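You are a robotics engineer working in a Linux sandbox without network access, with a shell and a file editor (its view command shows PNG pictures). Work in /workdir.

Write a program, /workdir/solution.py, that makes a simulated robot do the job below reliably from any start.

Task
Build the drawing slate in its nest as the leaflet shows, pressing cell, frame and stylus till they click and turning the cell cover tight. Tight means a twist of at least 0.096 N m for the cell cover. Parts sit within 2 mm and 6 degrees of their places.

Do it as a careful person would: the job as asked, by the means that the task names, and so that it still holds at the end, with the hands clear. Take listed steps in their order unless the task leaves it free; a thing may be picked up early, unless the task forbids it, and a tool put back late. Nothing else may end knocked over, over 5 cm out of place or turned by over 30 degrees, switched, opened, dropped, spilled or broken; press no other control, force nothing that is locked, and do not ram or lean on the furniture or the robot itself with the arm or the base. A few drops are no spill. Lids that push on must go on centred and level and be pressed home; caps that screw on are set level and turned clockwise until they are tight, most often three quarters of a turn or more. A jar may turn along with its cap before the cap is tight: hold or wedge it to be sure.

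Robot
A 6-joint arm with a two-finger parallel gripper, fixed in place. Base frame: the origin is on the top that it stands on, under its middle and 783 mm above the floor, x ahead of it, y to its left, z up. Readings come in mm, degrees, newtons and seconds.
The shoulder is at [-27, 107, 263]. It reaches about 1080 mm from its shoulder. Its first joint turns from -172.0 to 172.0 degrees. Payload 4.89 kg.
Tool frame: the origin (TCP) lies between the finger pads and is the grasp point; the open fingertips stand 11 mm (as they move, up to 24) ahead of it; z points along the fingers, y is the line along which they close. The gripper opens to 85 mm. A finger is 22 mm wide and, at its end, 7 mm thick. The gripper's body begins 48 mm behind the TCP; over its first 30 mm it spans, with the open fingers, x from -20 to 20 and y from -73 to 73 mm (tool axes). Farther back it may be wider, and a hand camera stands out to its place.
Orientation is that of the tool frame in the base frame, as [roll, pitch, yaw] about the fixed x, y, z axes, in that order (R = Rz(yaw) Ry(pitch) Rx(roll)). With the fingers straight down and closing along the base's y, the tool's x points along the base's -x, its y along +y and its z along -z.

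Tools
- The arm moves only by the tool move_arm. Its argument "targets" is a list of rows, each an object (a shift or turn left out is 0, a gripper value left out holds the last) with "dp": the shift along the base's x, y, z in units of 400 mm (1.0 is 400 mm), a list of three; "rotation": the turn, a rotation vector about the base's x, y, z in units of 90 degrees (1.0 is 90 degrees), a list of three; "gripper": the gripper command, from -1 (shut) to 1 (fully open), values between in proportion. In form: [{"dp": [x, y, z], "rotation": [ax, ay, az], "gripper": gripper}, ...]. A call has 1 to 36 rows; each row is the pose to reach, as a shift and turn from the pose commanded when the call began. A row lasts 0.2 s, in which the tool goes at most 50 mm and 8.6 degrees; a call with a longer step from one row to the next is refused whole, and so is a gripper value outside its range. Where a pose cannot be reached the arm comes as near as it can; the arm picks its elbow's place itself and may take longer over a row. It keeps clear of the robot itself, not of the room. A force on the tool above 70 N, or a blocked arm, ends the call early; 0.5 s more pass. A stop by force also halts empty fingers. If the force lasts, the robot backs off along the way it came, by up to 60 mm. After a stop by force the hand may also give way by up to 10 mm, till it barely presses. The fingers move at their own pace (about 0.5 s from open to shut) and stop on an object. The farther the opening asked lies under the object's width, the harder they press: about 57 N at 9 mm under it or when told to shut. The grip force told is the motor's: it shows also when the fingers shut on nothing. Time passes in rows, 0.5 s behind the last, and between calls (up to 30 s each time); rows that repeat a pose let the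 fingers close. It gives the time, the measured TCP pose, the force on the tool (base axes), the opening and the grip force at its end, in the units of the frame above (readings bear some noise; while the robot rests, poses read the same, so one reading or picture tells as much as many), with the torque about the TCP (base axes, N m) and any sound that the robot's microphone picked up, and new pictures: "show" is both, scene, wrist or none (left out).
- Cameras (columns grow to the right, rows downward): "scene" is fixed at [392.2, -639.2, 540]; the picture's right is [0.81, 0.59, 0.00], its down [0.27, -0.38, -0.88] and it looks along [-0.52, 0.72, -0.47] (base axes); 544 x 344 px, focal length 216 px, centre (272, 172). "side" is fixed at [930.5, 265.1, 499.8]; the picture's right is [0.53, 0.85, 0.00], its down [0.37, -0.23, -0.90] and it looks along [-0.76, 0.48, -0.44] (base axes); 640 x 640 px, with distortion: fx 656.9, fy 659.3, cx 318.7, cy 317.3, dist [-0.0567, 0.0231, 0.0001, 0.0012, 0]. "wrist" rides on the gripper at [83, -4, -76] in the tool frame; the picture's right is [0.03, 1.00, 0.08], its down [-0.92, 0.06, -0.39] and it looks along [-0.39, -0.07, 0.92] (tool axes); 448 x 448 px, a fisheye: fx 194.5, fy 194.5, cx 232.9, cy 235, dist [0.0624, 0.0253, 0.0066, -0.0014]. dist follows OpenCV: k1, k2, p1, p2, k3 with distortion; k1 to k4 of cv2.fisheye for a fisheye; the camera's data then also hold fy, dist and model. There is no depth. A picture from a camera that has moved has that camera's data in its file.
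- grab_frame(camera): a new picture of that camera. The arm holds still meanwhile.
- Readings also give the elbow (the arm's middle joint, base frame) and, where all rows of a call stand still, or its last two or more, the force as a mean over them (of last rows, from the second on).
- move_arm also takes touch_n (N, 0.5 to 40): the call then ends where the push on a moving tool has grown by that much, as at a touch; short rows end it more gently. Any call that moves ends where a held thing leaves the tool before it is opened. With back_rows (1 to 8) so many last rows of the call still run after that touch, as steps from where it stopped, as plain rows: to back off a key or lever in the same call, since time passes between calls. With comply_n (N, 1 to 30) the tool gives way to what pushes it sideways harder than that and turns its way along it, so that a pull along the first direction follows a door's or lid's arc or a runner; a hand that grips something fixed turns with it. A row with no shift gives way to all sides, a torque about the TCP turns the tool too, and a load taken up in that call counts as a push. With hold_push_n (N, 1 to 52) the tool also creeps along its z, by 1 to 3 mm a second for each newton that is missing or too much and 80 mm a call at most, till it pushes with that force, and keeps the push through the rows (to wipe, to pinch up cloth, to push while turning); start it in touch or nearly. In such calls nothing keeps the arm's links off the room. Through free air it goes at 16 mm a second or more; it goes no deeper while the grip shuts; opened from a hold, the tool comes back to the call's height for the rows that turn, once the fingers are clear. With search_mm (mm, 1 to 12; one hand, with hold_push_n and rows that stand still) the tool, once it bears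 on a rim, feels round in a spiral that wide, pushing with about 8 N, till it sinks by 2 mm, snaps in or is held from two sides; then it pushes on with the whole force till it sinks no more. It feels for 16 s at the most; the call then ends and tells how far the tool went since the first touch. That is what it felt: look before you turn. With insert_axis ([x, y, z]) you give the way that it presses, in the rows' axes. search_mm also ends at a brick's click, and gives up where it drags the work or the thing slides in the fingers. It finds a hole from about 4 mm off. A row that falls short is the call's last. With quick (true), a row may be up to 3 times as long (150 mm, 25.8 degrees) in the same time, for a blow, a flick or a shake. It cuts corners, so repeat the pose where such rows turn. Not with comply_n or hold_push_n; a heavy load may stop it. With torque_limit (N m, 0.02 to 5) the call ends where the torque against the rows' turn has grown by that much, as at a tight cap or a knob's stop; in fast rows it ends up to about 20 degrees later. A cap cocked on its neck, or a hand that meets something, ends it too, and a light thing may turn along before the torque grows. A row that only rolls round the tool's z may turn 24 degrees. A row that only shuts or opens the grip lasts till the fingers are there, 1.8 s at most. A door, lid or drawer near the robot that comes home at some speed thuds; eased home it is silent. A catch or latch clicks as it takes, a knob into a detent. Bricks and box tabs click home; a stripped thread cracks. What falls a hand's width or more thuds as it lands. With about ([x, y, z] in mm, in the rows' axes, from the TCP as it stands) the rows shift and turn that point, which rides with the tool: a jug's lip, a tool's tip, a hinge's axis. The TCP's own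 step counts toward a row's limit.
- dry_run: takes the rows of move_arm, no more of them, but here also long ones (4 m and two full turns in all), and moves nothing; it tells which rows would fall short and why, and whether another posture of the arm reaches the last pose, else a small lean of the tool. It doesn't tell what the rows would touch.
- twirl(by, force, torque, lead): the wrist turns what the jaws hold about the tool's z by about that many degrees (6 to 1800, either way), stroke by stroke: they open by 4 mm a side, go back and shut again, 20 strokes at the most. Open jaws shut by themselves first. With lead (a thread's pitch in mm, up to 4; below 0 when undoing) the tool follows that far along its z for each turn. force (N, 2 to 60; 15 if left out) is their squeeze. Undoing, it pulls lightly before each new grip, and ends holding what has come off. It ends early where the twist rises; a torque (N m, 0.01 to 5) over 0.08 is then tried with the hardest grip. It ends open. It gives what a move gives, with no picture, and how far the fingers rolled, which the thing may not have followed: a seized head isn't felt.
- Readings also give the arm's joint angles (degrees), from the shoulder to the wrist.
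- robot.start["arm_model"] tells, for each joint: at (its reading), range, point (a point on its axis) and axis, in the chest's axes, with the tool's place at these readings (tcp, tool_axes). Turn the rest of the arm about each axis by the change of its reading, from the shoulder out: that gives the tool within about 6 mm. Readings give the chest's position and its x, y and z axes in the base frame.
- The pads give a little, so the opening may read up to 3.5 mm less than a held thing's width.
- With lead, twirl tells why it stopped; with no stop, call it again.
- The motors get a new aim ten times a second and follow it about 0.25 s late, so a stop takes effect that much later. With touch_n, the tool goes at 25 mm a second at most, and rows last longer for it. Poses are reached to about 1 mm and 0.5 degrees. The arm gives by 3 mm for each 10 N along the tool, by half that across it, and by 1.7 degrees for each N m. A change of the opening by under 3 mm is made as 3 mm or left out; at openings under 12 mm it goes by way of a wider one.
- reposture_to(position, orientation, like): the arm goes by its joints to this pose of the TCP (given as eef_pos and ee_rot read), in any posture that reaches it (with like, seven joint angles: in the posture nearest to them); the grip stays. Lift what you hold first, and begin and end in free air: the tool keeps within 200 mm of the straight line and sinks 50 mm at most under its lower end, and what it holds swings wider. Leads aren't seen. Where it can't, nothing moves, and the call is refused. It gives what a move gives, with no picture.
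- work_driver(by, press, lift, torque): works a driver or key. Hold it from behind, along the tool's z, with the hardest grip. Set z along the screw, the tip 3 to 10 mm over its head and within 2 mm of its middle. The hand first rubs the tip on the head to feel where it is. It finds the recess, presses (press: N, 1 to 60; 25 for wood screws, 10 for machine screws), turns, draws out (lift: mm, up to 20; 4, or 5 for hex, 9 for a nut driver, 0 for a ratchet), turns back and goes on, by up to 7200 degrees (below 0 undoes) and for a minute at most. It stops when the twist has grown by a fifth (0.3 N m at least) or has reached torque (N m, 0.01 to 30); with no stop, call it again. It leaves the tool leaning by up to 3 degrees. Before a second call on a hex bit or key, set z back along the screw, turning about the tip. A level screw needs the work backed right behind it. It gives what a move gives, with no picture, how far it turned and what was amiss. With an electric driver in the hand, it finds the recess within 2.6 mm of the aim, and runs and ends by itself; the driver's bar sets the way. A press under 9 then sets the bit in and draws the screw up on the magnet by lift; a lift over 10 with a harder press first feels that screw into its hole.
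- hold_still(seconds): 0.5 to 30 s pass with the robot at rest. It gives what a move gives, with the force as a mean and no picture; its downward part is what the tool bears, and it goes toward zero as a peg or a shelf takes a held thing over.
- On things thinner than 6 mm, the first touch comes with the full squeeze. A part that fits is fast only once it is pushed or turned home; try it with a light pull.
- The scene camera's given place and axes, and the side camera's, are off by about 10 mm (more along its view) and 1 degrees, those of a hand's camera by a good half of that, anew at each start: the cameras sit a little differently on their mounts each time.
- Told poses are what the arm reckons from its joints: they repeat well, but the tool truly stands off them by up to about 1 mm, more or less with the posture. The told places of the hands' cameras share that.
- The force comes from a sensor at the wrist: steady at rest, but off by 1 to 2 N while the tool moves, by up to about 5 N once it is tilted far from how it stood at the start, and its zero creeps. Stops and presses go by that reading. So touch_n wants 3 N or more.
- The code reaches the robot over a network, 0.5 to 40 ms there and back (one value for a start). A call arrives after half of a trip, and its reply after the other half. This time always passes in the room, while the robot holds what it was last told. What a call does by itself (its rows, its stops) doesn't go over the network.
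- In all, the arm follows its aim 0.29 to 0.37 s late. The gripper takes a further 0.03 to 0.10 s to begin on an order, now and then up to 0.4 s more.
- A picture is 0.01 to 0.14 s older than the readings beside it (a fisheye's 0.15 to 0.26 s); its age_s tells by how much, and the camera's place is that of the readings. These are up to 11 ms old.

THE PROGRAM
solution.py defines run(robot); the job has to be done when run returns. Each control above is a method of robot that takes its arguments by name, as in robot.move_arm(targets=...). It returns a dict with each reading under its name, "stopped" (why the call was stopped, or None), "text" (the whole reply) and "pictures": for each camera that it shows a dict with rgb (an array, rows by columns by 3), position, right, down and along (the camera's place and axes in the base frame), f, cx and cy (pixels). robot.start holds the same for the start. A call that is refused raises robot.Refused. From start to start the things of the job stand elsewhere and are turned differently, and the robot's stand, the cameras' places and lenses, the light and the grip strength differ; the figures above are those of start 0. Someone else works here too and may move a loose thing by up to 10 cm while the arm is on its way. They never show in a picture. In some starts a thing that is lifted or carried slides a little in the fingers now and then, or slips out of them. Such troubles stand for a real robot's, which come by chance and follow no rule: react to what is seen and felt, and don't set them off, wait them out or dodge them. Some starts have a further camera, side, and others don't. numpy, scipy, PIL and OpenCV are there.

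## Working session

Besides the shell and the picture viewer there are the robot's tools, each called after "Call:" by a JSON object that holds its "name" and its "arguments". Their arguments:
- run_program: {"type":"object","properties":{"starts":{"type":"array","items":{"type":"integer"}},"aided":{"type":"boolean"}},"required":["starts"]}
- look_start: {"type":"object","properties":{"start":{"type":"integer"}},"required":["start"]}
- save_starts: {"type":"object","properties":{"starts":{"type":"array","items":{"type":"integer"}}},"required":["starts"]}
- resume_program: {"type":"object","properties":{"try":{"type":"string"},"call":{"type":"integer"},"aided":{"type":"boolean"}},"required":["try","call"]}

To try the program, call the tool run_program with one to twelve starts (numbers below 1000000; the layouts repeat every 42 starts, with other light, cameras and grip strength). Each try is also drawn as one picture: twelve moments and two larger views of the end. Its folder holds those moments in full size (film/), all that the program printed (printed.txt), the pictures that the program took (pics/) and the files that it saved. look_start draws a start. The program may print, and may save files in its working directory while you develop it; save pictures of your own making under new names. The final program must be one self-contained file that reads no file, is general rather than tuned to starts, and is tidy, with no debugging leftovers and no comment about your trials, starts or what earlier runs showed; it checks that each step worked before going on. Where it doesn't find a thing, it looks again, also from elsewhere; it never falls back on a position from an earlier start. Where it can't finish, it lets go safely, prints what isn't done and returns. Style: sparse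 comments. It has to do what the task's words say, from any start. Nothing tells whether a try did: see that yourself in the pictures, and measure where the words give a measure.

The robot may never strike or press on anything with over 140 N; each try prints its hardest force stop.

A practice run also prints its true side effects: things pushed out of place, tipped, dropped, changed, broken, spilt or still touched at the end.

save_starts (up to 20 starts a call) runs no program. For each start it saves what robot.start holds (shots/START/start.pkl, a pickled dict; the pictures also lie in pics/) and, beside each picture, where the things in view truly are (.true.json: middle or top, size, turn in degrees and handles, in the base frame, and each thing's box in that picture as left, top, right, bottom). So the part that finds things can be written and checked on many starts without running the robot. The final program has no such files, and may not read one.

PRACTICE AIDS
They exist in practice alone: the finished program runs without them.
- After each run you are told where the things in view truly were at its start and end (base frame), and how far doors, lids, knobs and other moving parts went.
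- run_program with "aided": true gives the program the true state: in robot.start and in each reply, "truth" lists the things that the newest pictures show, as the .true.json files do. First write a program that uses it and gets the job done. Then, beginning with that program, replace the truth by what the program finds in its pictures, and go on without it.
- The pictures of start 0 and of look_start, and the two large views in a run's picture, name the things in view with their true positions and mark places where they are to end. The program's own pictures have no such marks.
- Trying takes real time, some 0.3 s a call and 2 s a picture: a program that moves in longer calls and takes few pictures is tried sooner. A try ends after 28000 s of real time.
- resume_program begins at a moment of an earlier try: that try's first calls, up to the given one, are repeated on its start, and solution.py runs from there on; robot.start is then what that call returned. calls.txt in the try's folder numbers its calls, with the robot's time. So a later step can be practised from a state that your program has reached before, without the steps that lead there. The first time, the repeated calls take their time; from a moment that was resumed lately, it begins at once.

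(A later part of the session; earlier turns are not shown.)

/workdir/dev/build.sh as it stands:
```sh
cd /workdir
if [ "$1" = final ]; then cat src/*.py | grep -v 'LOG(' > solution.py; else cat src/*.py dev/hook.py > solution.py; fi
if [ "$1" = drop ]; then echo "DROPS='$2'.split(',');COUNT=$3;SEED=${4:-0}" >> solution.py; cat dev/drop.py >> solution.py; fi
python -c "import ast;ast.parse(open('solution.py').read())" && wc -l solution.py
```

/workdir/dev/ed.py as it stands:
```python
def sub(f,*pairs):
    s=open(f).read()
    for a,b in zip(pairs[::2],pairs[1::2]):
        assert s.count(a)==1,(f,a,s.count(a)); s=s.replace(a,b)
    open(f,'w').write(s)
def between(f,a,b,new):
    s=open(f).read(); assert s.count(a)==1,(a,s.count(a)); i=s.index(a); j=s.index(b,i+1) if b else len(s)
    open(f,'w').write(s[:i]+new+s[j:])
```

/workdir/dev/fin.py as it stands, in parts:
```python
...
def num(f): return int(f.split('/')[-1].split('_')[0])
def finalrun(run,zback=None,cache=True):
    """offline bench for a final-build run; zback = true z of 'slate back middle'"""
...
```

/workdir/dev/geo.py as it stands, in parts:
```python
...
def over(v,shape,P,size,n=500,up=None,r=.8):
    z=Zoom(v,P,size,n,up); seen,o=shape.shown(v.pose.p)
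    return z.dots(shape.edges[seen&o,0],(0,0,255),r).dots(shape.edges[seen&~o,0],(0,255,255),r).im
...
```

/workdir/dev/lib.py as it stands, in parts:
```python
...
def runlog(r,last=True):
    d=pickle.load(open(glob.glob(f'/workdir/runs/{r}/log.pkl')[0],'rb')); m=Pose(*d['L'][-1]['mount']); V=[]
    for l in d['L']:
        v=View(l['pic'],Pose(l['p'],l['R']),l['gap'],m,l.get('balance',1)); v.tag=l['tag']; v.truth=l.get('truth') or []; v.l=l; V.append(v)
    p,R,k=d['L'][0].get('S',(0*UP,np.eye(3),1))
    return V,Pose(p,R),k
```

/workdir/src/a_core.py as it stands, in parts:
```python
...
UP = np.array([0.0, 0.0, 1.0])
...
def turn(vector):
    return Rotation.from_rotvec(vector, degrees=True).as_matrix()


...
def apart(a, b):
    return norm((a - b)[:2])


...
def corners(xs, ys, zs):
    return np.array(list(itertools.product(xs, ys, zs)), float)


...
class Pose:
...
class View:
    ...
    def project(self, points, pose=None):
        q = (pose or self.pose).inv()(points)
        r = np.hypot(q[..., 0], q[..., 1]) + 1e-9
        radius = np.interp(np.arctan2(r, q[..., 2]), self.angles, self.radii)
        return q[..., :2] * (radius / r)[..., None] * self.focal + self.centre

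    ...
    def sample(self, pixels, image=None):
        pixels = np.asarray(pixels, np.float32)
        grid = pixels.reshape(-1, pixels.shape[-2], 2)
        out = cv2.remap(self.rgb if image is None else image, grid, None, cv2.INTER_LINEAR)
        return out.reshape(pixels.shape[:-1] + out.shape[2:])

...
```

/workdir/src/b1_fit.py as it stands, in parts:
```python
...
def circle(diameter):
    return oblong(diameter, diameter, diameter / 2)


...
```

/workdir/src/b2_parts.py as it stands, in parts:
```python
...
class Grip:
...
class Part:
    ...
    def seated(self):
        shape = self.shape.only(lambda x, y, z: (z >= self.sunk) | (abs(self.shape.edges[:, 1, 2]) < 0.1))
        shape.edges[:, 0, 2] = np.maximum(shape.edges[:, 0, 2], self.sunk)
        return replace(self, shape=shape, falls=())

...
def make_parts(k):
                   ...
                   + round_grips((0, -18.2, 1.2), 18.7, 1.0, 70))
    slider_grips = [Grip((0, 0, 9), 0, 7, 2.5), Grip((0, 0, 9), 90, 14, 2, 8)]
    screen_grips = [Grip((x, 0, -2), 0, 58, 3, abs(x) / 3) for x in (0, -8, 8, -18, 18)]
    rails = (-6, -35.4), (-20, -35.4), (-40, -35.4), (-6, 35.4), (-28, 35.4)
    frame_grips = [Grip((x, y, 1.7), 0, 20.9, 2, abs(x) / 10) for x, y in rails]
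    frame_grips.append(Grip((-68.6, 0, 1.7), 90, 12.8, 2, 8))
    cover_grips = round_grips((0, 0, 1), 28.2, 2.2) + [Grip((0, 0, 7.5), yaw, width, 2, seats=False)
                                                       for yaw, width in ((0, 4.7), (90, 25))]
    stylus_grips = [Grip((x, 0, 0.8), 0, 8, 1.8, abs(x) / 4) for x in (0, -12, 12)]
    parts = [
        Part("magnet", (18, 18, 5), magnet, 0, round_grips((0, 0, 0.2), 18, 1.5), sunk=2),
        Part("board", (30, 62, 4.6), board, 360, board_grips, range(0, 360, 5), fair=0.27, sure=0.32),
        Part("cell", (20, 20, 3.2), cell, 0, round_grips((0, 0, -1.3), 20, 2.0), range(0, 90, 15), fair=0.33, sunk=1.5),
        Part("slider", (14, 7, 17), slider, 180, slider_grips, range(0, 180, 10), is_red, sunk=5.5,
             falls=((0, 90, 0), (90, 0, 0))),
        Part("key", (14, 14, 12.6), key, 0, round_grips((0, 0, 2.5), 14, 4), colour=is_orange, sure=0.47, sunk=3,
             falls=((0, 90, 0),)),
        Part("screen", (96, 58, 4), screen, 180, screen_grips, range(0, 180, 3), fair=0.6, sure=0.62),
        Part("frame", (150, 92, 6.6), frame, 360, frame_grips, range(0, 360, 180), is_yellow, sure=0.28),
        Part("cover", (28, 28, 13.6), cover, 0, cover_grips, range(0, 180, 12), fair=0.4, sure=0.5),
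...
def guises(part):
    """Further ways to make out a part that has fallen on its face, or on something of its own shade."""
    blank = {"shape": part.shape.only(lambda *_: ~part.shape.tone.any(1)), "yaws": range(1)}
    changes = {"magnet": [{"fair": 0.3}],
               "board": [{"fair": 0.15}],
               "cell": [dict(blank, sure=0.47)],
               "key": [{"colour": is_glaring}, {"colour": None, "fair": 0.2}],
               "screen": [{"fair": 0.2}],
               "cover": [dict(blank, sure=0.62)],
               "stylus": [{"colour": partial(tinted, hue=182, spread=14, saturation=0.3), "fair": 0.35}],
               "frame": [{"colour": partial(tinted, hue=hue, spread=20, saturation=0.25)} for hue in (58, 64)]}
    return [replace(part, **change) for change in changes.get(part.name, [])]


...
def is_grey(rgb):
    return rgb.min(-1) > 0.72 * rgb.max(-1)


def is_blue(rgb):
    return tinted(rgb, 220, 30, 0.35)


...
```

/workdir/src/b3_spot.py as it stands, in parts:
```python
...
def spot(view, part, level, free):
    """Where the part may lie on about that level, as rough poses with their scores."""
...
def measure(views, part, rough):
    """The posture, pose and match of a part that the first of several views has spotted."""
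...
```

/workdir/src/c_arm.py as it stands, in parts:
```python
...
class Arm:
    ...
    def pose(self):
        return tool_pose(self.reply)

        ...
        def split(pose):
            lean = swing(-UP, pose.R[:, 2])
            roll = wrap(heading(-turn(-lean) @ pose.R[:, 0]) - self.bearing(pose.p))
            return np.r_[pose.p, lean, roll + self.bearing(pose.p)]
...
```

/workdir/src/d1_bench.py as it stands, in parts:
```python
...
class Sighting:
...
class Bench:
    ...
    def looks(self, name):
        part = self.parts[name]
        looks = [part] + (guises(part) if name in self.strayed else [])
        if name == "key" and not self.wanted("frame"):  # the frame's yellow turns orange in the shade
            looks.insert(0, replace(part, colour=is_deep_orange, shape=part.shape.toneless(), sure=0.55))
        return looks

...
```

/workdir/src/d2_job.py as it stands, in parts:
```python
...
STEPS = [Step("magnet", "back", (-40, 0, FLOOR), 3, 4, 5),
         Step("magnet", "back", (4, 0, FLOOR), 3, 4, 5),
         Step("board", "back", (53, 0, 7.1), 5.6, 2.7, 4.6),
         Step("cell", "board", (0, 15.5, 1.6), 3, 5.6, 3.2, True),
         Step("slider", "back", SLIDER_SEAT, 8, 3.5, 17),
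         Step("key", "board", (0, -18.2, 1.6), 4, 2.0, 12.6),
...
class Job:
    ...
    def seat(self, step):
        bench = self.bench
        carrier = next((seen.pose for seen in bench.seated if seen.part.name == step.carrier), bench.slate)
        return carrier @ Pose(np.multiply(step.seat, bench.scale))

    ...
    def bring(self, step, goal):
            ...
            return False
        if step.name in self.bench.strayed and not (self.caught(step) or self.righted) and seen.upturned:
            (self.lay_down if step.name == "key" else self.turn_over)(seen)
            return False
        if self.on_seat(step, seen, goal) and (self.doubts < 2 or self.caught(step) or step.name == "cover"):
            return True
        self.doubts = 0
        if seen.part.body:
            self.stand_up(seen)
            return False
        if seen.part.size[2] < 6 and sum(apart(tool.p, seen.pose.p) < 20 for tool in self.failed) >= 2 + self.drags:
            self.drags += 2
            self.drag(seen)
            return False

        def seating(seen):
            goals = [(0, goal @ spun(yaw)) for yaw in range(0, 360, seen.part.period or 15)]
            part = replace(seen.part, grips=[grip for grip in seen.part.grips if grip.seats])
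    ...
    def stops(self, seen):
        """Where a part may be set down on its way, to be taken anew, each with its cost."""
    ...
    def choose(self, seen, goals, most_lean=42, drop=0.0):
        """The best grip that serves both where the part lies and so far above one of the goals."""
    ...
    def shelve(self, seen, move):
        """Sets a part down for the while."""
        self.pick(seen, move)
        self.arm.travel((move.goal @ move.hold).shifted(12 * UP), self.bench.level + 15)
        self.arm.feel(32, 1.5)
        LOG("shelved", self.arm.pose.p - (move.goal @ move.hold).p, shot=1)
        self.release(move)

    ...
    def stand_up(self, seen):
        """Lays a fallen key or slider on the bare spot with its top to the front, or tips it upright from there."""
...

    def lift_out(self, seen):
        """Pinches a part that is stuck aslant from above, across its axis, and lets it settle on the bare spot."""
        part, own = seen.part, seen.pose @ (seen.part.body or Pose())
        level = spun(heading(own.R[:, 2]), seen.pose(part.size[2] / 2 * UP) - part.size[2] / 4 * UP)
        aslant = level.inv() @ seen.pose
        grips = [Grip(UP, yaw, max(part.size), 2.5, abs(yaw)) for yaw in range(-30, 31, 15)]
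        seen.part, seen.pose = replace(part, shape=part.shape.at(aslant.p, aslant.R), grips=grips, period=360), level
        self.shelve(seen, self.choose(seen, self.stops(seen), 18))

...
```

```bash
cd /workdir && cat > dev/e.py <<'EOF'
from ed import *
sub('src/b2_parts.py',
'''"magnet": [{"fair": 0.3}],''','''"magnet": [{"colour": is_black, "falls": ((0, 90, 0),), "sure": 0.55}, {"fair": 0.3}],''',
'''def is_blue(rgb):''','''def is_black(rgb):
    return (rgb.min(-1) > 0.75 * rgb.max(-1) - 3) & (rgb.max(-1) < 105)


def is_blue(rgb):''',
'''for x in (0, -12, 12)]
''','''for x in (0, -12, 12)]
    stylus_grips += [Grip((x, 0, 0.8), 0, 8, 1.8, 10, seats=False) for x in (-30, 34)]
    stylus_grips += [Grip((x, 0, 4.2), 0, 8, 0.8, 25, seats=False) for x in (0, -12, 12)]
''')
sub('src/d2_job.py',
'''            self.stand_up(seen)
''','''            (self.topple if step.name == "magnet" else self.stand_up)(seen)
''',
'''    def lift_out(self, seen):''','''    def topple(self, seen):
        """Takes a magnet that stands on its edge to the bare spot, and lets it go leaning well over."""
        lean = Pose(9 * UP, turn([0, -55, 0])) @ Pose(-seen.part.size[2] / 2 * UP)
        self.shelve(seen, self.choose(seen, [(cost, pose @ lean) for cost, pose in self.stops(seen)]))

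    def lift_out(self, seen):''')
EOF
python dev/e.py && sh dev/build.sh; cat > dev/t.py <<'EOF'
from fin import *
run='126_start16804'
b,view,X=finalrun(run,12)
job=Job.__new__(Job); job.arm=b.arm; job.bench=b; job.failed=[]; job.done=STEPS[:1]
for st in job.done: b.seated.append(Sighting(b.parts[st.name],job.seat(st),[0]))
b.strayed={'magnet'}; G=b.looks('magnet')
F=sorted(glob.glob(f'runs/{run}/pics/*wrist.png'),key=num); F=[f for f in F if num(f)>95]
for f in F[:26]:
    v=view(f); print(num(f),v.pose.p.round().astype(int),[[(round(float(s),2),*p.p[:2].round().astype(int).tolist()) for s,p in spot(v,g,b.slate.p[2],b.free)[:2] if s>.3] for g in G[:2]])
EOF
python dev/t.py; grep -n grab runs/126_start16804/calls.txt | sed -n 22,32p | tr '\n' ';'
```

```text
1882 solution.py
cal [795.34 163.06   5.5 ] 5.875973850158916 0.9616176222837721 0.593766429979944 [-2.77  6.23 -4.16] | layout [795.72 163.63   5.7 ] 5.9394256669820065 0.9698184743477108
96 [897 107 133] [[(0.74, 927, 31), (0.44, 924, 43)], [(0.79, 927, 34), (0.6, 961, 24)]]
110 [878  79 138] [[(0.47, 916, 59), (0.41, 927, 34)], [(0.75, 971, 86), (0.53, 937, 98)]]
112 [878  79 137] [[(0.46, 915, 60), (0.4, 951, -13)], [(0.72, 917, 83), (0.63, 972, 86)]]
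115 [911  55 138] [[(0.48, 955, -20), (0.39, 926, 34)], [(0.8, 985, 76), (0.62, 1041, 48)]]
117 [868  92 138] [[(0.52, 916, 59), (0.42, 736, 18)], [(0.76, 896, -23), (0.6, 742, 43)]]
119 [631 105 138] [[(0.49, 550, 28), (0.41, 613, 52)], [(0.73, 667, -7), (0.52, 516, -12)]]
121 [716  23 138] [[(0.45, 708, 27), (0.43, 724, 19)], [(0.68, 838, 94), (0.6, 680, 114)]]
124 [631 107 138] [[(0.48, 550, 26), (0.46, 614, 52)], [(0.71, 696, 6), (0.65, 520, -12)]]
126 [617  47 138] [[(0.49, 717, 18), (0.48, 613, 54)], [(0.85, 564, 6), (0.82, 672, 125)]]
128 [537  77 138] [[(0.44, 560, 90), (0.41, 613, 51)], [(0.85, 639, 37), (0.73, 590, 194)]]
130 [724  21 138] [[(0.51, 724, 18), (0.4, 708, 27)], [(0.8, 767, 87), (0.78, 659, 37)]]
133 [724  21 138] [[(0.5, 724, 18), (0.41, 707, 27)], [(0.75, 661, 39), (0.75, 767, 87)]]
135 [625  32 138] [[(0.56, 728, 11), (0.47, 717, 18)], [(0.86, 562, 4), (0.85, 690, 14)]]
137 [952 -30 138] [[(0.55, 925, 35), (0.46, 916, 62)], [(0.62, 825, -116), (0.6, 1041, 49)]]
140 [923  28 137] [[(0.47, 956, -24), (0.45, 925, 35)], [(0.77, 976, 82), (0.73, 1039, 102)]]
142 [951 -31 138] [[(0.56, 924, 35), (0.45, 956, -27)], [(0.63, 825, -117), (0.52, 913, 61)]]
144 [920  48 138] [[(0.47, 957, -24), (0.46, 960, -13)], [(0.77, 977, 83), (0.76, 998, -6)]]
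146 [733 217 203] [[(0.53, 554, 32), (0.53, 615, 56)], [(0.93, 765, 52), (0.91, 634, 144)]]
149 [553 199 203] [[(0.83, 630, 110), (0.4, 575, 188)], [(0.79, 347, 158), (0.69, 496, 282)]]
151 [395 172 203] [[(0.39, 570, 188), (0.36, 405, 209)], [(0.74, 514, 119), (0.67, 575, 283)]]
153 [432  15 203] [[(0.52, 609, 50), (0.45, 549, 29)], [(0.77, 317, -1), (0.74, 606, 131)]]
155 [633  26 203] [[(0.58, 726, 12), (0.49, 617, 49)], [(0.91, 507, -16), (0.9, 761, 89)]]
157 [783  32 203] [[(0.58, 617, 52), (0.52, 724, 11)], [(0.72, 993, 23), (0.7, 859, 76)]]
160 [932  28 203] [[(0.53, 957, -27), (0.46, 962, -15)], [(0.59, 864, -47), (0.55, 734, 15)]]
163 [627 106 138] [[(0.49, 549, 27), (0.44, 614, 52)], [(0.76, 601, -11), (0.36, 679, 115)]]
165 [628 106 138] [[(0.5, 550, 28), (0.42, 614, 52)], [(0.78, 515, -10), (0.77, 602, -10)]]
61:61 119.5 s grab_frame;70:70 136.9 s grab_frame;72:72 141.1 s grab_frame;75:75 146.1 s grab_frame;87:87 167.4 s grab_frame;89:89 170.0 s grab_frame;91:91 173.3 s grab_frame;93:93 176.1 s grab_frame;95:95 179.3 s grab_frame;97:97 182.3 s grab_frame;99:99 185.4 s grab_frame;
```

```bash
cd /workdir && cat > dev/t.py <<'EOF'
from fin import *
b,view,X=finalrun('126_start16804',12)
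def st(c): 
    c=np.array(c).reshape(-1,3); e=(c[:,1]-c[:,0])/(c[:,1]+5); return c.mean(0).round().astype(int).tolist(),np.percentile(e,[3,50,97]).round(2).tolist(),int(np.percentile(c.max(1),95))
V=[view(i) for i in (110,117,137,157,160)]
print('edge',st([v.sample(v.project(corners((916,917,918),(59,60,61),(12,13,14)))) for v in V]))
for f in sorted(glob.glob('runs/118*/log.pkl')):
    V,S,k=runlog(f.split('/')[1]); M=[];G=[]
    for v in V[8:24]:
        for t in v.truth:
            p=np.array(next(t[x] for x in t if x in('pos','centre','center','mid','top','at','position')),float)
            if t['name']=='round magnet' and apart(p,v.pose.p)<90: M.append(v.sample(v.project(p+corners((-3,0,3),(-3,0,3),[2]))))
        P=S(corners(range(-200,-120,3),range(60,85,3),[-8]))
        if apart(P.mean(0),v.pose.p)<90: G.append(v.sample(v.project(P)))
    print(f[14:19],'mag',st(M),'mat',G and st(G))
EOF
python dev/t.py 2>&1 | tail -14
```

```text
edge ([48, 46, 46], [-0.08, -0.03, 0.01], 71)
12600 mag ([97, 94, 94], [-0.05, -0.03, -0.01], 107) mat ([158, 164, 67], [-0.09, 0.05, 0.31], 263)
12602 mag ([43, 42, 42], [-0.09, -0.04, 0.01], 67) mat ([115, 114, 105], [-0.21, 0.0, 0.27], 173)
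12613 mag ([86, 81, 79], [-0.08, -0.06, -0.05], 102) mat ([99, 115, 104], [-0.05, 0.32, 0.38], 244)
12614 mag ([67, 65, 66], [-0.1, -0.03, 0.01], 101) mat ([194, 195, 196], [-0.01, 0.0, 0.01], 213)
12618 mag ([68, 67, 66], [-0.08, -0.02, 0.01], 114) mat ([98, 110, 105], [-0.01, 0.26, 0.33], 176)
12620 mag ([76, 71, 72], [-0.09, -0.06, -0.02], 108) mat ([127, 137, 126], [-0.1, 0.28, 0.35], 273)
12621 mag ([73, 72, 72], [-0.06, -0.02, 0.01], 104) mat ([175, 161, 100], [-0.21, -0.1, 0.29], 260)
12622 mag ([67, 65, 65], [-0.06, -0.02, -0.01], 91) mat ([125, 127, 71], [-0.16, -0.01, 0.35], 244)
12623 mag ([82, 79, 79], [-0.06, -0.03, 0.0], 155) mat ([118, 130, 118], [-0.02, 0.28, 0.38], 265)
12626 mag ([83, 78, 77], [-0.07, -0.05, -0.02], 125) mat ([90, 107, 99], [-0.03, 0.26, 0.31], 231)
12628 mag ([91, 84, 85], [-0.1, -0.08, -0.05], 123) mat ([162, 160, 154], [-0.07, -0.05, 0.25], 244)
12631 mag ([60, 57, 56], [-0.08, -0.04, -0.0], 88) mat ([74, 78, 44], [-0.13, 0.2, 0.27], 195)
```

```bash
cd /workdir && cat > dev/e.py <<'EOF'
from ed import *
sub('src/b2_parts.py',
'''(rgb.min(-1) > 0.75 * rgb.max(-1) - 3) & (rgb.max(-1) < 105)''','''is_grey(rgb + 5) & (rgb[..., 1] < 1.08 * rgb[..., 0] + 1) & (rgb.max(-1) < 115)''')
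EOF
python dev/e.py && sh dev/build.sh; cat > dev/t.py <<'EOF'
from fin import *
run='126_start16804'
b,view,X=finalrun(run,12)
job=Job.__new__(Job); job.arm=b.arm; job.bench=b; job.failed=[]; job.done=STEPS[:1]
for st in job.done: b.seated.append(Sighting(b.parts[st.name],job.seat(st),[0]))
b.strayed={'magnet'}; G=b.looks('magnet')
for f in (110,115,117,119,137,140,146,149,153,155,157,160):
    v=view(f); print(f,[(round(float(s),2),*p.p[:2].round().astype(int).tolist()) for s,p in spot(v,G[1],b.slate.p[2],b.free)[:3] if s>.3])
for ids in ((112,115),(137,140),(142,144)):
    V=[view(i) for i in ids]
    for g in G[:2]:
        h=max(spot(V[0],g,b.slate.p[2],b.free),key=lambda h:h[0]-apart(h[1].p,np.array([917,60,0]))/100)
        po,pose,m=measure(V,g,h[1]); print(ids,bool(g.colour),bool(po.body),pose(po.size[2]/2*UP).round(1),round(pose.yaw),round(pose.tilt),m.round(2))
EOF
python dev/t.py
```

```text
1882 solution.py
110 [(0.86, 918, 59), (0.72, 941, -22)]
115 [(0.68, 912, -63), (0.68, 917, 59), (0.65, 821, -40)]
117 [(0.91, 917, 59), (0.72, 896, -23), (0.55, 733, 19)]
119 [(0.75, 667, -8), (0.64, 553, 29)]
137 [(0.78, 915, 62)]
140 [(0.75, 789, -45), (0.72, 860, -72), (0.68, 916, 60)]
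146 [(0.77, 941, 314), (0.72, 702, 142), (0.52, 614, 281)]
149 [(0.85, 523, 124), (0.79, 614, 157), (0.64, 547, 20)]
153 [(0.78, 436, -158), (0.76, 580, 205)]
155 [(0.83, 657, -141)]
157 [(0.79, 894, 124), (0.72, 918, 62), (0.65, 962, 237)]
160 [(0.95, 729, 13), (0.67, 916, 60)]
(112, 115) False False [919.1  56.8  -5.7] 0 0 [0.35 0.27]
(112, 115) True True [916.3  59.6  12.1] 145 0 [0.76 0.65]
(137, 140) False False [917.3  58.2  12.7] 0 0 [0.37 0.3 ]
(137, 140) True True [916.1  58.9  12.9] 146 0 [0.73 0.61]
(142, 144) False False [915.7  59.6  11.5] 0 0 [0.34 0.38]
(142, 144) True True [916.1  59.2  12.4] 145 0 [0.77 0.64]
```

```bash
cd /workdir && cat > dev/t.py <<'EOF'
from fin import *
run='126_start16804'
b,view,X=finalrun(run,12); b.strayed={'magnet'}; G=b.looks('magnet'); ims=[]
for f in (115,146,157):
    v=view(f); im=cv2.imread(f'runs/{run}/pics/{f}_wrist.png')
    for s,p in spot(v,G[1],b.slate.p[2],b.free)[:5]:
        u=v.project([p.p+3.5*UP])[0]; cv2.circle(im,tuple(map(int,u)),13,(0,0,255),1); cv2.putText(im,'%.2f'%s,(int(u[0])+12,int(u[1])),0,.4,(0,0,255),1)
    ims.append(im)
cv2.imwrite('v/a.png',np.hstack(ims))
EOF
python dev/t.py; sed -n '/^def blobs/,/^def /p' src/b3_spot.py
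```

```text
(no output)
```

View /workdir/v/a.png

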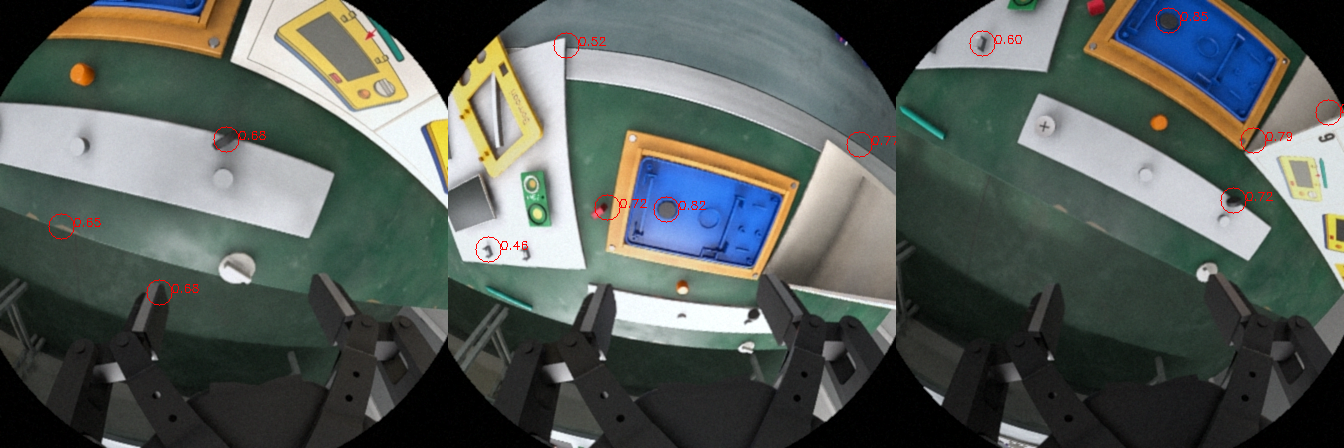

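```bash
cd /workdir && cat > dev/t.py <<'EOF'
from fin import *
run='126_start16804'
b,view,X=finalrun(run,12); b.strayed={'magnet'}; G=b.looks('magnet')
job=Job.__new__(Job); job.arm=b.arm; job.bench=b; b.seated.append(Sighting(b.parts['magnet'],job.seat(STEPS[0]),[0]))
N=sorted(map(num,glob.glob(f'runs/{run}/pics/*wrist.png')))
for i in range(3,len(N)-1):
    if N[i]>100 and N[i+1]-N[i]>6:
        for ids in (N[i-2:i],N[i-3:i]):
            V=[view(j) for j in ids]; H=[h for z in (6,-7) for h in spot(V[0],G[2],b.slate.p[2]+z,b.free)]
            if H:
                h=max(H,key=lambda h:h[0]-apart(h[1].p,V[0].pose.p)/300); po,pose,m=measure(V,G[2],h[1]); print(ids,N[i+1]-N[i],round(h[0],2),pose.p.round(),round(pose.tilt),m.round(2))
EOF
python dev/t.py
```

```text
[226, 228] 10 0.76 [627. 114.  14.] 0 [0.73 0.68]
[224, 226, 228] 10 0.37 [580. 182.  10.] 0 [0.3  0.2  0.28]
[424, 426] 8 0.69 [628. 108.   7.] 0 [0.56 0.43]
[422, 424, 426] 8 0.33 [581. 184.  20.] 0 [0.26 0.18 0.3 ]
[491, 494] 7 0.49 [960. -17. -16.] 0 [0.34 0.  ]
[489, 491, 494] 7 0.49 [826.  28.   4.] 4 [0.46 0.25 0.28]
[623, 625] 12 0.73 [626. 115.  16.] 0 [0.71 0.4 ]
[621, 623, 625] 12 0.45 [615.  46.  -7.] 0 [0.38 0.17 0.36]
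[804, 806] 9 0.74 [627. 115.  16.] 0 [0.77 0.72]
[802, 804, 806] 9 0.35 [579. 181.  12.] 0 [0.24 0.25 0.23]
[872, 874] 7 0.7 [628. 115.  15.] 0 [0.38 0.73]
[869, 872, 874] 7 0.46 [960. -17. -16.] 0 [0.3 0.  0. ]
[998, 1000] 14 0.62 [629. 113.  12.] 0 [0.67 0.64]
[996, 998, 1000] 14 0.34 [578. 179.  22.] 0 [0.22 0.21 0.31]
```

```bash
cd /workdir && ls && wc -l src/* && cat dev/build.sh
```

```text
bak
dev
pics
runs
shots
solution.py
src
start0
v
  228 src/a_core.py
  161 src/b1_fit.py
  216 src/b2_parts.py
  154 src/b3_spot.py
  186 src/c_arm.py
  283 src/d1_bench.py
  597 src/d2_job.py
 1825 total
cd /workdir
if [ "$1" = final ]; then cat src/*.py | grep -v 'LOG(' > solution.py; else cat src/*.py dev/hook.py > solution.py; fi
if [ "$1" = drop ]; then echo "DROPS='$2'.split(',');COUNT=$3;SEED=${4:-0}" >> solution.py; cat dev/drop.py >> solution.py; fi
python -c "import ast;ast.parse(open('solution.py').read())" && wc -l solution.py
```

```bash
cd /workdir && cat src/d1_bench.py
```

```text
# ---------------------------------------------------------------- the bench and where things are on it

HAND_YAWS = range(-165, 166, 15)


def box_distance(points, half):
    """Signed distance from a box about the origin."""
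    beyond = abs(points) - half
    return norm(np.maximum(beyond, 0), axis=-1) + np.minimum(beyond.max(-1), 0)


@dataclass(eq=False)
class Sighting:
    part: Part
    pose: Pose
    views: list = None

    def distance(self, points, axes=3):
        half = self.part.size / 2
        return box_distance((self.pose.inv()(points) - half * UP)[..., :axes], half[:axes]).min()

    @property
    def outline(self):
        return self.pose(self.part.shape.edges[::3, 0])

    @property
    def upturned(self):
        """Whether it shows its underside: a key's has no chamfer, and a cell's or a cover's is blank."""
        if self.part.name == "key" and not self.part.body:
            return np.mean([face_width(view, self.part, self.pose) for view in self.views]) > 0.83
        return self.part.name in ("cell", "cover") and max(unevenness(view, self.pose) for view in self.views) < 0.035

    def bareness(self, view):
        """The share of its top's place where the blue back, the green board or a dark hole shows instead."""
        spots = np.vstack([circle(20) * size / 20 for size in (0.2, 0.4, 0.55)])
        red, green, blue = view.sample(view.project(self.pose(np.c_[spots, np.ones(len(spots))] * self.part.size))).T
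        return np.mean((np.maximum(green, blue) > 1.15 * red + 3) | (red < 110 * bool(self.part.colour)))


class Bench:
    """Finds the nest, the leaflet and the loose parts with the hand camera."""

    def __init__(self, arm):
        self.arm, arm.mount = arm, Pose()
        self.leads, self.seated, self.posts, self.strayed, self.surveys = {}, [], [], set(), 0
        self.slate = self.find_nest()
        arm.room, arm.exits = self.room_unseen, self.exits
        views = self.study_nest()
        self.parts, self.pocket = make_parts(self.scale), self.slate @ Pose(np.multiply(SLIDER_SEAT, self.scale))
        self.survey(views)

    @property
    def level(self):
        return self.slate.p[2] + 60

    def find_nest(self):
        arm = self.arm
        ahead = arm.bearing(arm.pose.p)
        for bearing in np.clip(ahead + np.array([0, 35, 70, 15, -35, -70]), -165, 165):
            over = arm.shoulder * [1, 1, 0] + turn([0, 0, bearing]) @ [590, arm.offset, 330]
            with suppress(Trouble):
                arm.travel(Pose(over, down(bearing) @ turn([0, -15, 0])), 200)
                slate = spot_nest(arm.look())
                if slate:
                    return slate
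        raise Trouble("the nest was not found")

    def room_unseen(self, points):
        """Distance from all the space beyond the nest's far end, where the leaflet stands."""
        x, y, z = self.slate.inv()(points).T
        return np.max([95 - x, (0.5 * z - 110 - y) * 0.89, z - 285], 0)

    def exits(self, point):
        """Places to back away to from the leaflet."""
        x, y, z = self.slate.inv()(point)
        return list(self.slate([(min(x, -50), y, z), (-100, -140, z), (x - 40, min(y, -190), z)]))

    def study_nest(self):
        arm = self.arm

        def view(x, y, height, yaw):
            R = down(self.slate.yaw + yaw)
            pose = Pose(self.slate([x, y, height]) - R @ arm.eye * [1, 1, 0], R)
            arm.travel(pose.shifted(min(0, arm.clearance(pose, 85)) * self.slate.R[:, 0]), self.level + 10, 85)
            return arm.look()
        views = [view(-40, -10, 120, 0)]
        arm.balance, self.slate = white_balance(views[0]), spot_nest(views[0]) or self.slate
        views += [view(0, 30, 60, -90), view(-60, 0, 60, 0), view(0, -30, 60, 90)]
        self.slate, k, _ = calibrate(views, self.slate)
        arm.travel(Pose(self.slate([-18 * k, 26 * k, 46]), down(self.slate.yaw)), self.level, 0)
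        if not arm.feel(50, 1.8):
            raise Trouble("the slate's back was not felt where it was seen")
        arm.push(3)
        rise = arm.tip - FLOOR * k - self.slate.p[2]
        self.slate, arm.mount.p = self.slate.shifted(rise * UP), arm.mount.p + rise * views[0].told.R[2]
        views += [view(-28, 78, 42, -70), view(-45, 0, 42, 0), view(-28, -78, 42, 70)]
        self.slate, self.scale, match = calibrate(views, self.slate, level_known=True)
        if match < 0.3:
            raise Trouble("the slate's back was not made out")
        return views

    def look_at(self, point, height, above=1.0, yaws=HAND_YAWS):
        """A picture with the camera (1) or the fingers (0) above a point, as nearly as the room allows."""
        arm, options = self.arm, []
        bearing = arm.bearing(point)
        out, side, _ = turn([0, 0, bearing]).T
        for yaw, lean, short in itertools.product(yaws, (0, 10, 20, 30), (0, 25, -40, 60, -100, 120)):
            R = turn(-lean * side) @ down(bearing + yaw)
            over = point - short * out - R @ (above * arm.eye + (1 - above) * 30 * UP)
            pose = Pose([*over[:2], self.slate.p[2] + height], R)
            cost = lean / 3 + abs(short) / 3 + norm(turn_of(R @ arm.aim.R.T)) / 60 + arm.strain(pose, 85)
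            options.append((cost, pose))
        for cost, pose in sorted(options, key=lambda option: option[0])[:60:12]:
            if cost < np.inf:
                with suppress(Trouble):
                    arm.travel(pose, self.level, 85)
                    return arm.look()
        raise Trouble("a place could not be looked at")

    def survey(self, nest_views=()):
        """Looks the bench over and notes where each part may be; each round looks from other places."""
        step = np.array([-45, 35, 0]) * (0, 1, -1)[self.surveys % 3]
        self.surveys += 1
        views = []
        for place in ((-10, 30), (-190, 30), (-350, 20), (-330, -140), (-130, -150), (20, -160), (170, -180)):
            with suppress(Trouble):
                views.append(self.look_at(self.slate([*place, 0] + step), 115))
        if nest_views:
            beyond = [self.slate @ spun(yaw, (118, -85, -8)) for yaw in range(-8, 9, 2)]
            corner, _ = search([*nest_views, *views], LEAFLET, beyond, 30, 2)
            self.to_leaflet = (corner @ Pose(R=turn([-28, 0, 0]))).inv()
            self.arm.room = lambda points: box_distance(self.to_leaflet(points) - [230, 2, 160], [230, 5, 165])
        for name, part in self.parts.items():
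            hits = [(score - apart(pose.p, view.pose.p) / 2500, pose) for view in views if self.wanted(name)
                    for guise in self.looks(name) for score, pose in spot(view, guise, self.slate.p[2], self.free)]
            self.leads[name] = []
            for _, pose in sorted(hits, key=lambda hit: -hit[0]):
                if all(norm(pose.p - lead.pose.p) > 25 for lead in self.leads[name]):
                    self.leads[name].append(Sighting(part, pose))
            del self.leads[name][5:]

    def wanted(self, name):
        return (2 if name == "magnet" else 1) - sum(seen.part.name == name for seen in self.seated)

    def looks(self, name):
        part = self.parts[name]
        looks = [part] + (guises(part) if name in self.strayed else [])
        if name == "key" and not self.wanted("frame"):  # the frame's yellow turns orange in the shade
            looks.insert(0, replace(part, colour=is_deep_orange, shape=part.shape.toneless(), sure=0.55))
        return looks

    def others(self, seen):
        """The other loose parts, each where it most likely lies."""
        return [lead for name, leads in self.leads.items() for lead in leads[name == seen.part.name:self.wanted(name)]]

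    def free(self, part, eye, points):
        """Where a loose part may be seen: not in the leaflet's drawings, on the belt, or in what only looks like it."""
        a, b = self.to_leaflet(eye), self.to_leaflet(points)
        crossing = a + (b - a) * a[1] / (a[1] - b[..., 1:2] + 1e-9)
        free = (a[1] * b[..., 1] > 0) | (crossing[..., 0] < 0) | (crossing[..., 2] < 0)
        eye, points = self.slate.inv()(eye), self.slate.inv()(points)

        def ground(z):
            return (eye + (points - eye) * (z - eye[2]) / (points[..., 2:] - eye[2]))[..., :2]

        def beyond(z):
            return (abs(ground(z)) - self.parts["frame"].size[:2] / 2).max(-1)
        alike = {"slider": 15} if part.name == "key" else {"magnet": 5, "cell": 5}
        for seen in self.seated:
            if seen.part.name in alike and not part.shape.tone.any():
                top = self.slate.inv()(seen.pose(alike[seen.part.name] * UP))
                free &= norm(ground(top[2]) - top[:2], axis=-1) > seen.part.size[0] / 2 + 4
        for z in (-8, 2):
            if part.colour in (is_orange, is_deep_orange, is_glaring, is_yellow):
                free &= (beyond(z if self.wanted("frame") else 14) < 0) | (beyond(z) > 23)
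            elif part.name == "key":
                free &= beyond(z) < 38
        return free & (points[..., 1] < 150 + part.size[0] / 2) & (points[..., 1] > -290)

    def inspect(self, part, near, seat=None):
        """Looks closely for a part about a point, or just at a seat, and measures it."""
        if self.in_slot(part, near):
            return self.inspect_slot(part, self.pocket)
        height = 45 + part.size[0] / 4
        for _ in range(2):
            top = self.look_at(near, height)
            hits = []
            for level in (near[2], *(self.slate.p[2] + np.array([6, -7]))):
                hits += [(score - apart(pose.p, near) / 300, pose)
                         for score, pose in spot(top, part, level, self.free) if score > part.fair]
            if part.name == "magnet":
                cell = self.parts["cell"]
                crosses = [pose.p for score, pose in spot(top, cell, near[2], self.free) if score > cell.fair + 0.05]
                hits = [hit for hit in hits if all(apart(hit[1].p, p) > 12 for p in crosses)]
            if seat:
                hits = [hit for hit in hits if apart(hit[1].p, seat.p) < 25] or [(0, seat)]
            if not hits:
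                return None
            rough = max(hits, key=lambda hit: hit[0])[1]
            near, off = rough.p, apart(rough.p, near)
            if off < 25:
                break
        views = [top, self.look_at(near, height, above=0)]
        posture, pose, match = measure(views, part, rough)
        if match.min() < 0.45 and match.max() > part.sure:
            now = heading(-self.arm.pose.R[:, 0]) - self.arm.bearing(near)
            with suppress(Trouble):
                views.append(self.look_at(near, height, 0, [yaw for yaw in HAND_YAWS if abs(wrap(yaw - now)) > 65]))
                posture, pose, match = measure(views, part, rough)
        LOG("inspect", part.name, self.slate.inv()(pose.p), wrap(pose.yaw - self.slate.yaw), pose.tilt, match, bool(posture.body), sight=Sighting(posture, pose, views))
        second, best = np.sort(match)[-2:]
        credible = 0.35 * second + 0.65 * best > part.sure and second > 0.15 and pose.p[2] > self.slate.p[2] - 14
        return Sighting(posture, pose, views) if credible else None

    def in_slot(self, part, point):
        return part.name == "slider" and not self.wanted("frame") and apart(point, self.pocket.p) < 9

    def inspect_slot(self, part, pocket):
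        """Measures the slider by what shows of it above the frame, upright or cocked toward either end."""
        views, fits = [self.look_at(pocket.p, 48, 0, [yaw]) for yaw in (-90, 90, 0)], []
        for lean in (0, -27, 27):
            pose = pocket @ Pose(12.8 * UP, turn([0, lean, 0])) @ Pose((-9.7 if lean else -12.8) * UP)
            shape = part.shape.only(lambda *at: pose(np.transpose(at))[:, 2] > pocket.p[2] + 14 * self.scale)
            pose, match = refine(views, shape, pose, (1.5, 0.7, 3, 2), part.colour)
            fits.append((match.mean(), Sighting(replace(part, shape=shape), pose, views)))
        match, seen = max(fits, key=lambda fit: fit[0])
        LOG("slot", np.array([fit[0] for fit in fits]), sight=seen)
        return seen if match > 0.35 and seen.bareness(views[0]) < 0.5 else None

    def find(self, name):
        for again in range(4):
            if again:
                self.survey()
            leads = self.leads[name]
            while leads:
                near = leads.pop(0).pose.p
                for seen in filter(None, (self.inspect(guise, near) for guise in self.looks(name))):
                    leads.insert(0, seen)
                    x, y, z = self.slate.inv()(seen.pose.p)
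                    if (x < -110 or y < -80) and 3 < z < 8.5 and seen.pose.tilt < 3:
                        self.posts += [seen.pose(self.scale * post @ np.eye(2, 3)) for post in SUPPORTS.get(name, [])]
                    return seen
            if again:
                self.strayed.add(name)
        raise Missing(f"the {name} was not found")

    def trays(self, seen):
        """Points of the pale parts trays that lie round a part."""
        view, level = seen.views[0], self.slate.p[2] - 2.3
        plan = Plan(view, Pose([*seen.pose.p[:2], level]), seen.part.size[0] + 70, 0.35)
        pale = np.uint8(is_grey(plan.rgb) & (plan.rgb.min(-1) > 115) & plan.clear)
        own = cv2.convexHull(np.int32(plan.cells(view.on_level(view.project(seen.outline), level))))
        cv2.polylines(cv2.fillConvexPoly(pale, own, 0), [own], True, 0, 8)
        return plan.points[cv2.morphologyEx(pale, cv2.MORPH_OPEN, disc(3)) > 0]

    def relief(self, seen):
        """All else on the bench, as a function that tells how deep points reach into it and into a margin round it."""
        k, to_map = self.scale, (self.slate @ Pose([-560, -340, 0])).inv()
        back = self.parts["frame"].size[:2]
        flats = [(outline * k, z * k) for outline, z in RELIEF] + [(oblong(*back + 40), -2), (oblong(*back + 10), 1.7)]
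        flats = [self.slate(np.c_[outline, np.full(len(outline), z)]) for outline, z in flats] + self.posts
        for thing in self.others(seen) + self.seated:
            points = thing.part.shape.edges[:, 0]
            levels = np.round(points[:, 2])
            flats += [thing.pose(points[levels == z]) + (0 if thing.views else 6) * UP for z in np.unique(levels)]
        ground = min(-2.3, to_map(seen.outline)[:, 2].min(), to_map(seen.pose.p)[2])
        heights = np.full((1200, 1900), ground, np.float32)

        def cells(points):
            x, y, _ = np.int32(2 * to_map(points).T + 0.5)
            return np.clip(y, 0, 1199), np.clip(x, 0, 1899)
        if seen.views:
            heights[cells(self.trays(seen))] = -2.3
        for flat in sorted(map(to_map, flats), key=lambda flat: flat[:, 2].max()):
            cv2.fillConvexPoly(heights, cv2.convexHull(np.int32(np.round(2 * flat[:, :2]))), flat[:, 2].max())
        heights = np.dstack([heights, cv2.dilate(heights, disc(3))])

        def depths(points):
            slope = -2 * self.arm.room(points)[:, None] - (6, 2)
            return np.maximum(slope, heights[cells(points)] - to_map(points)[:, 2:]).max(0)
        return depths
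```

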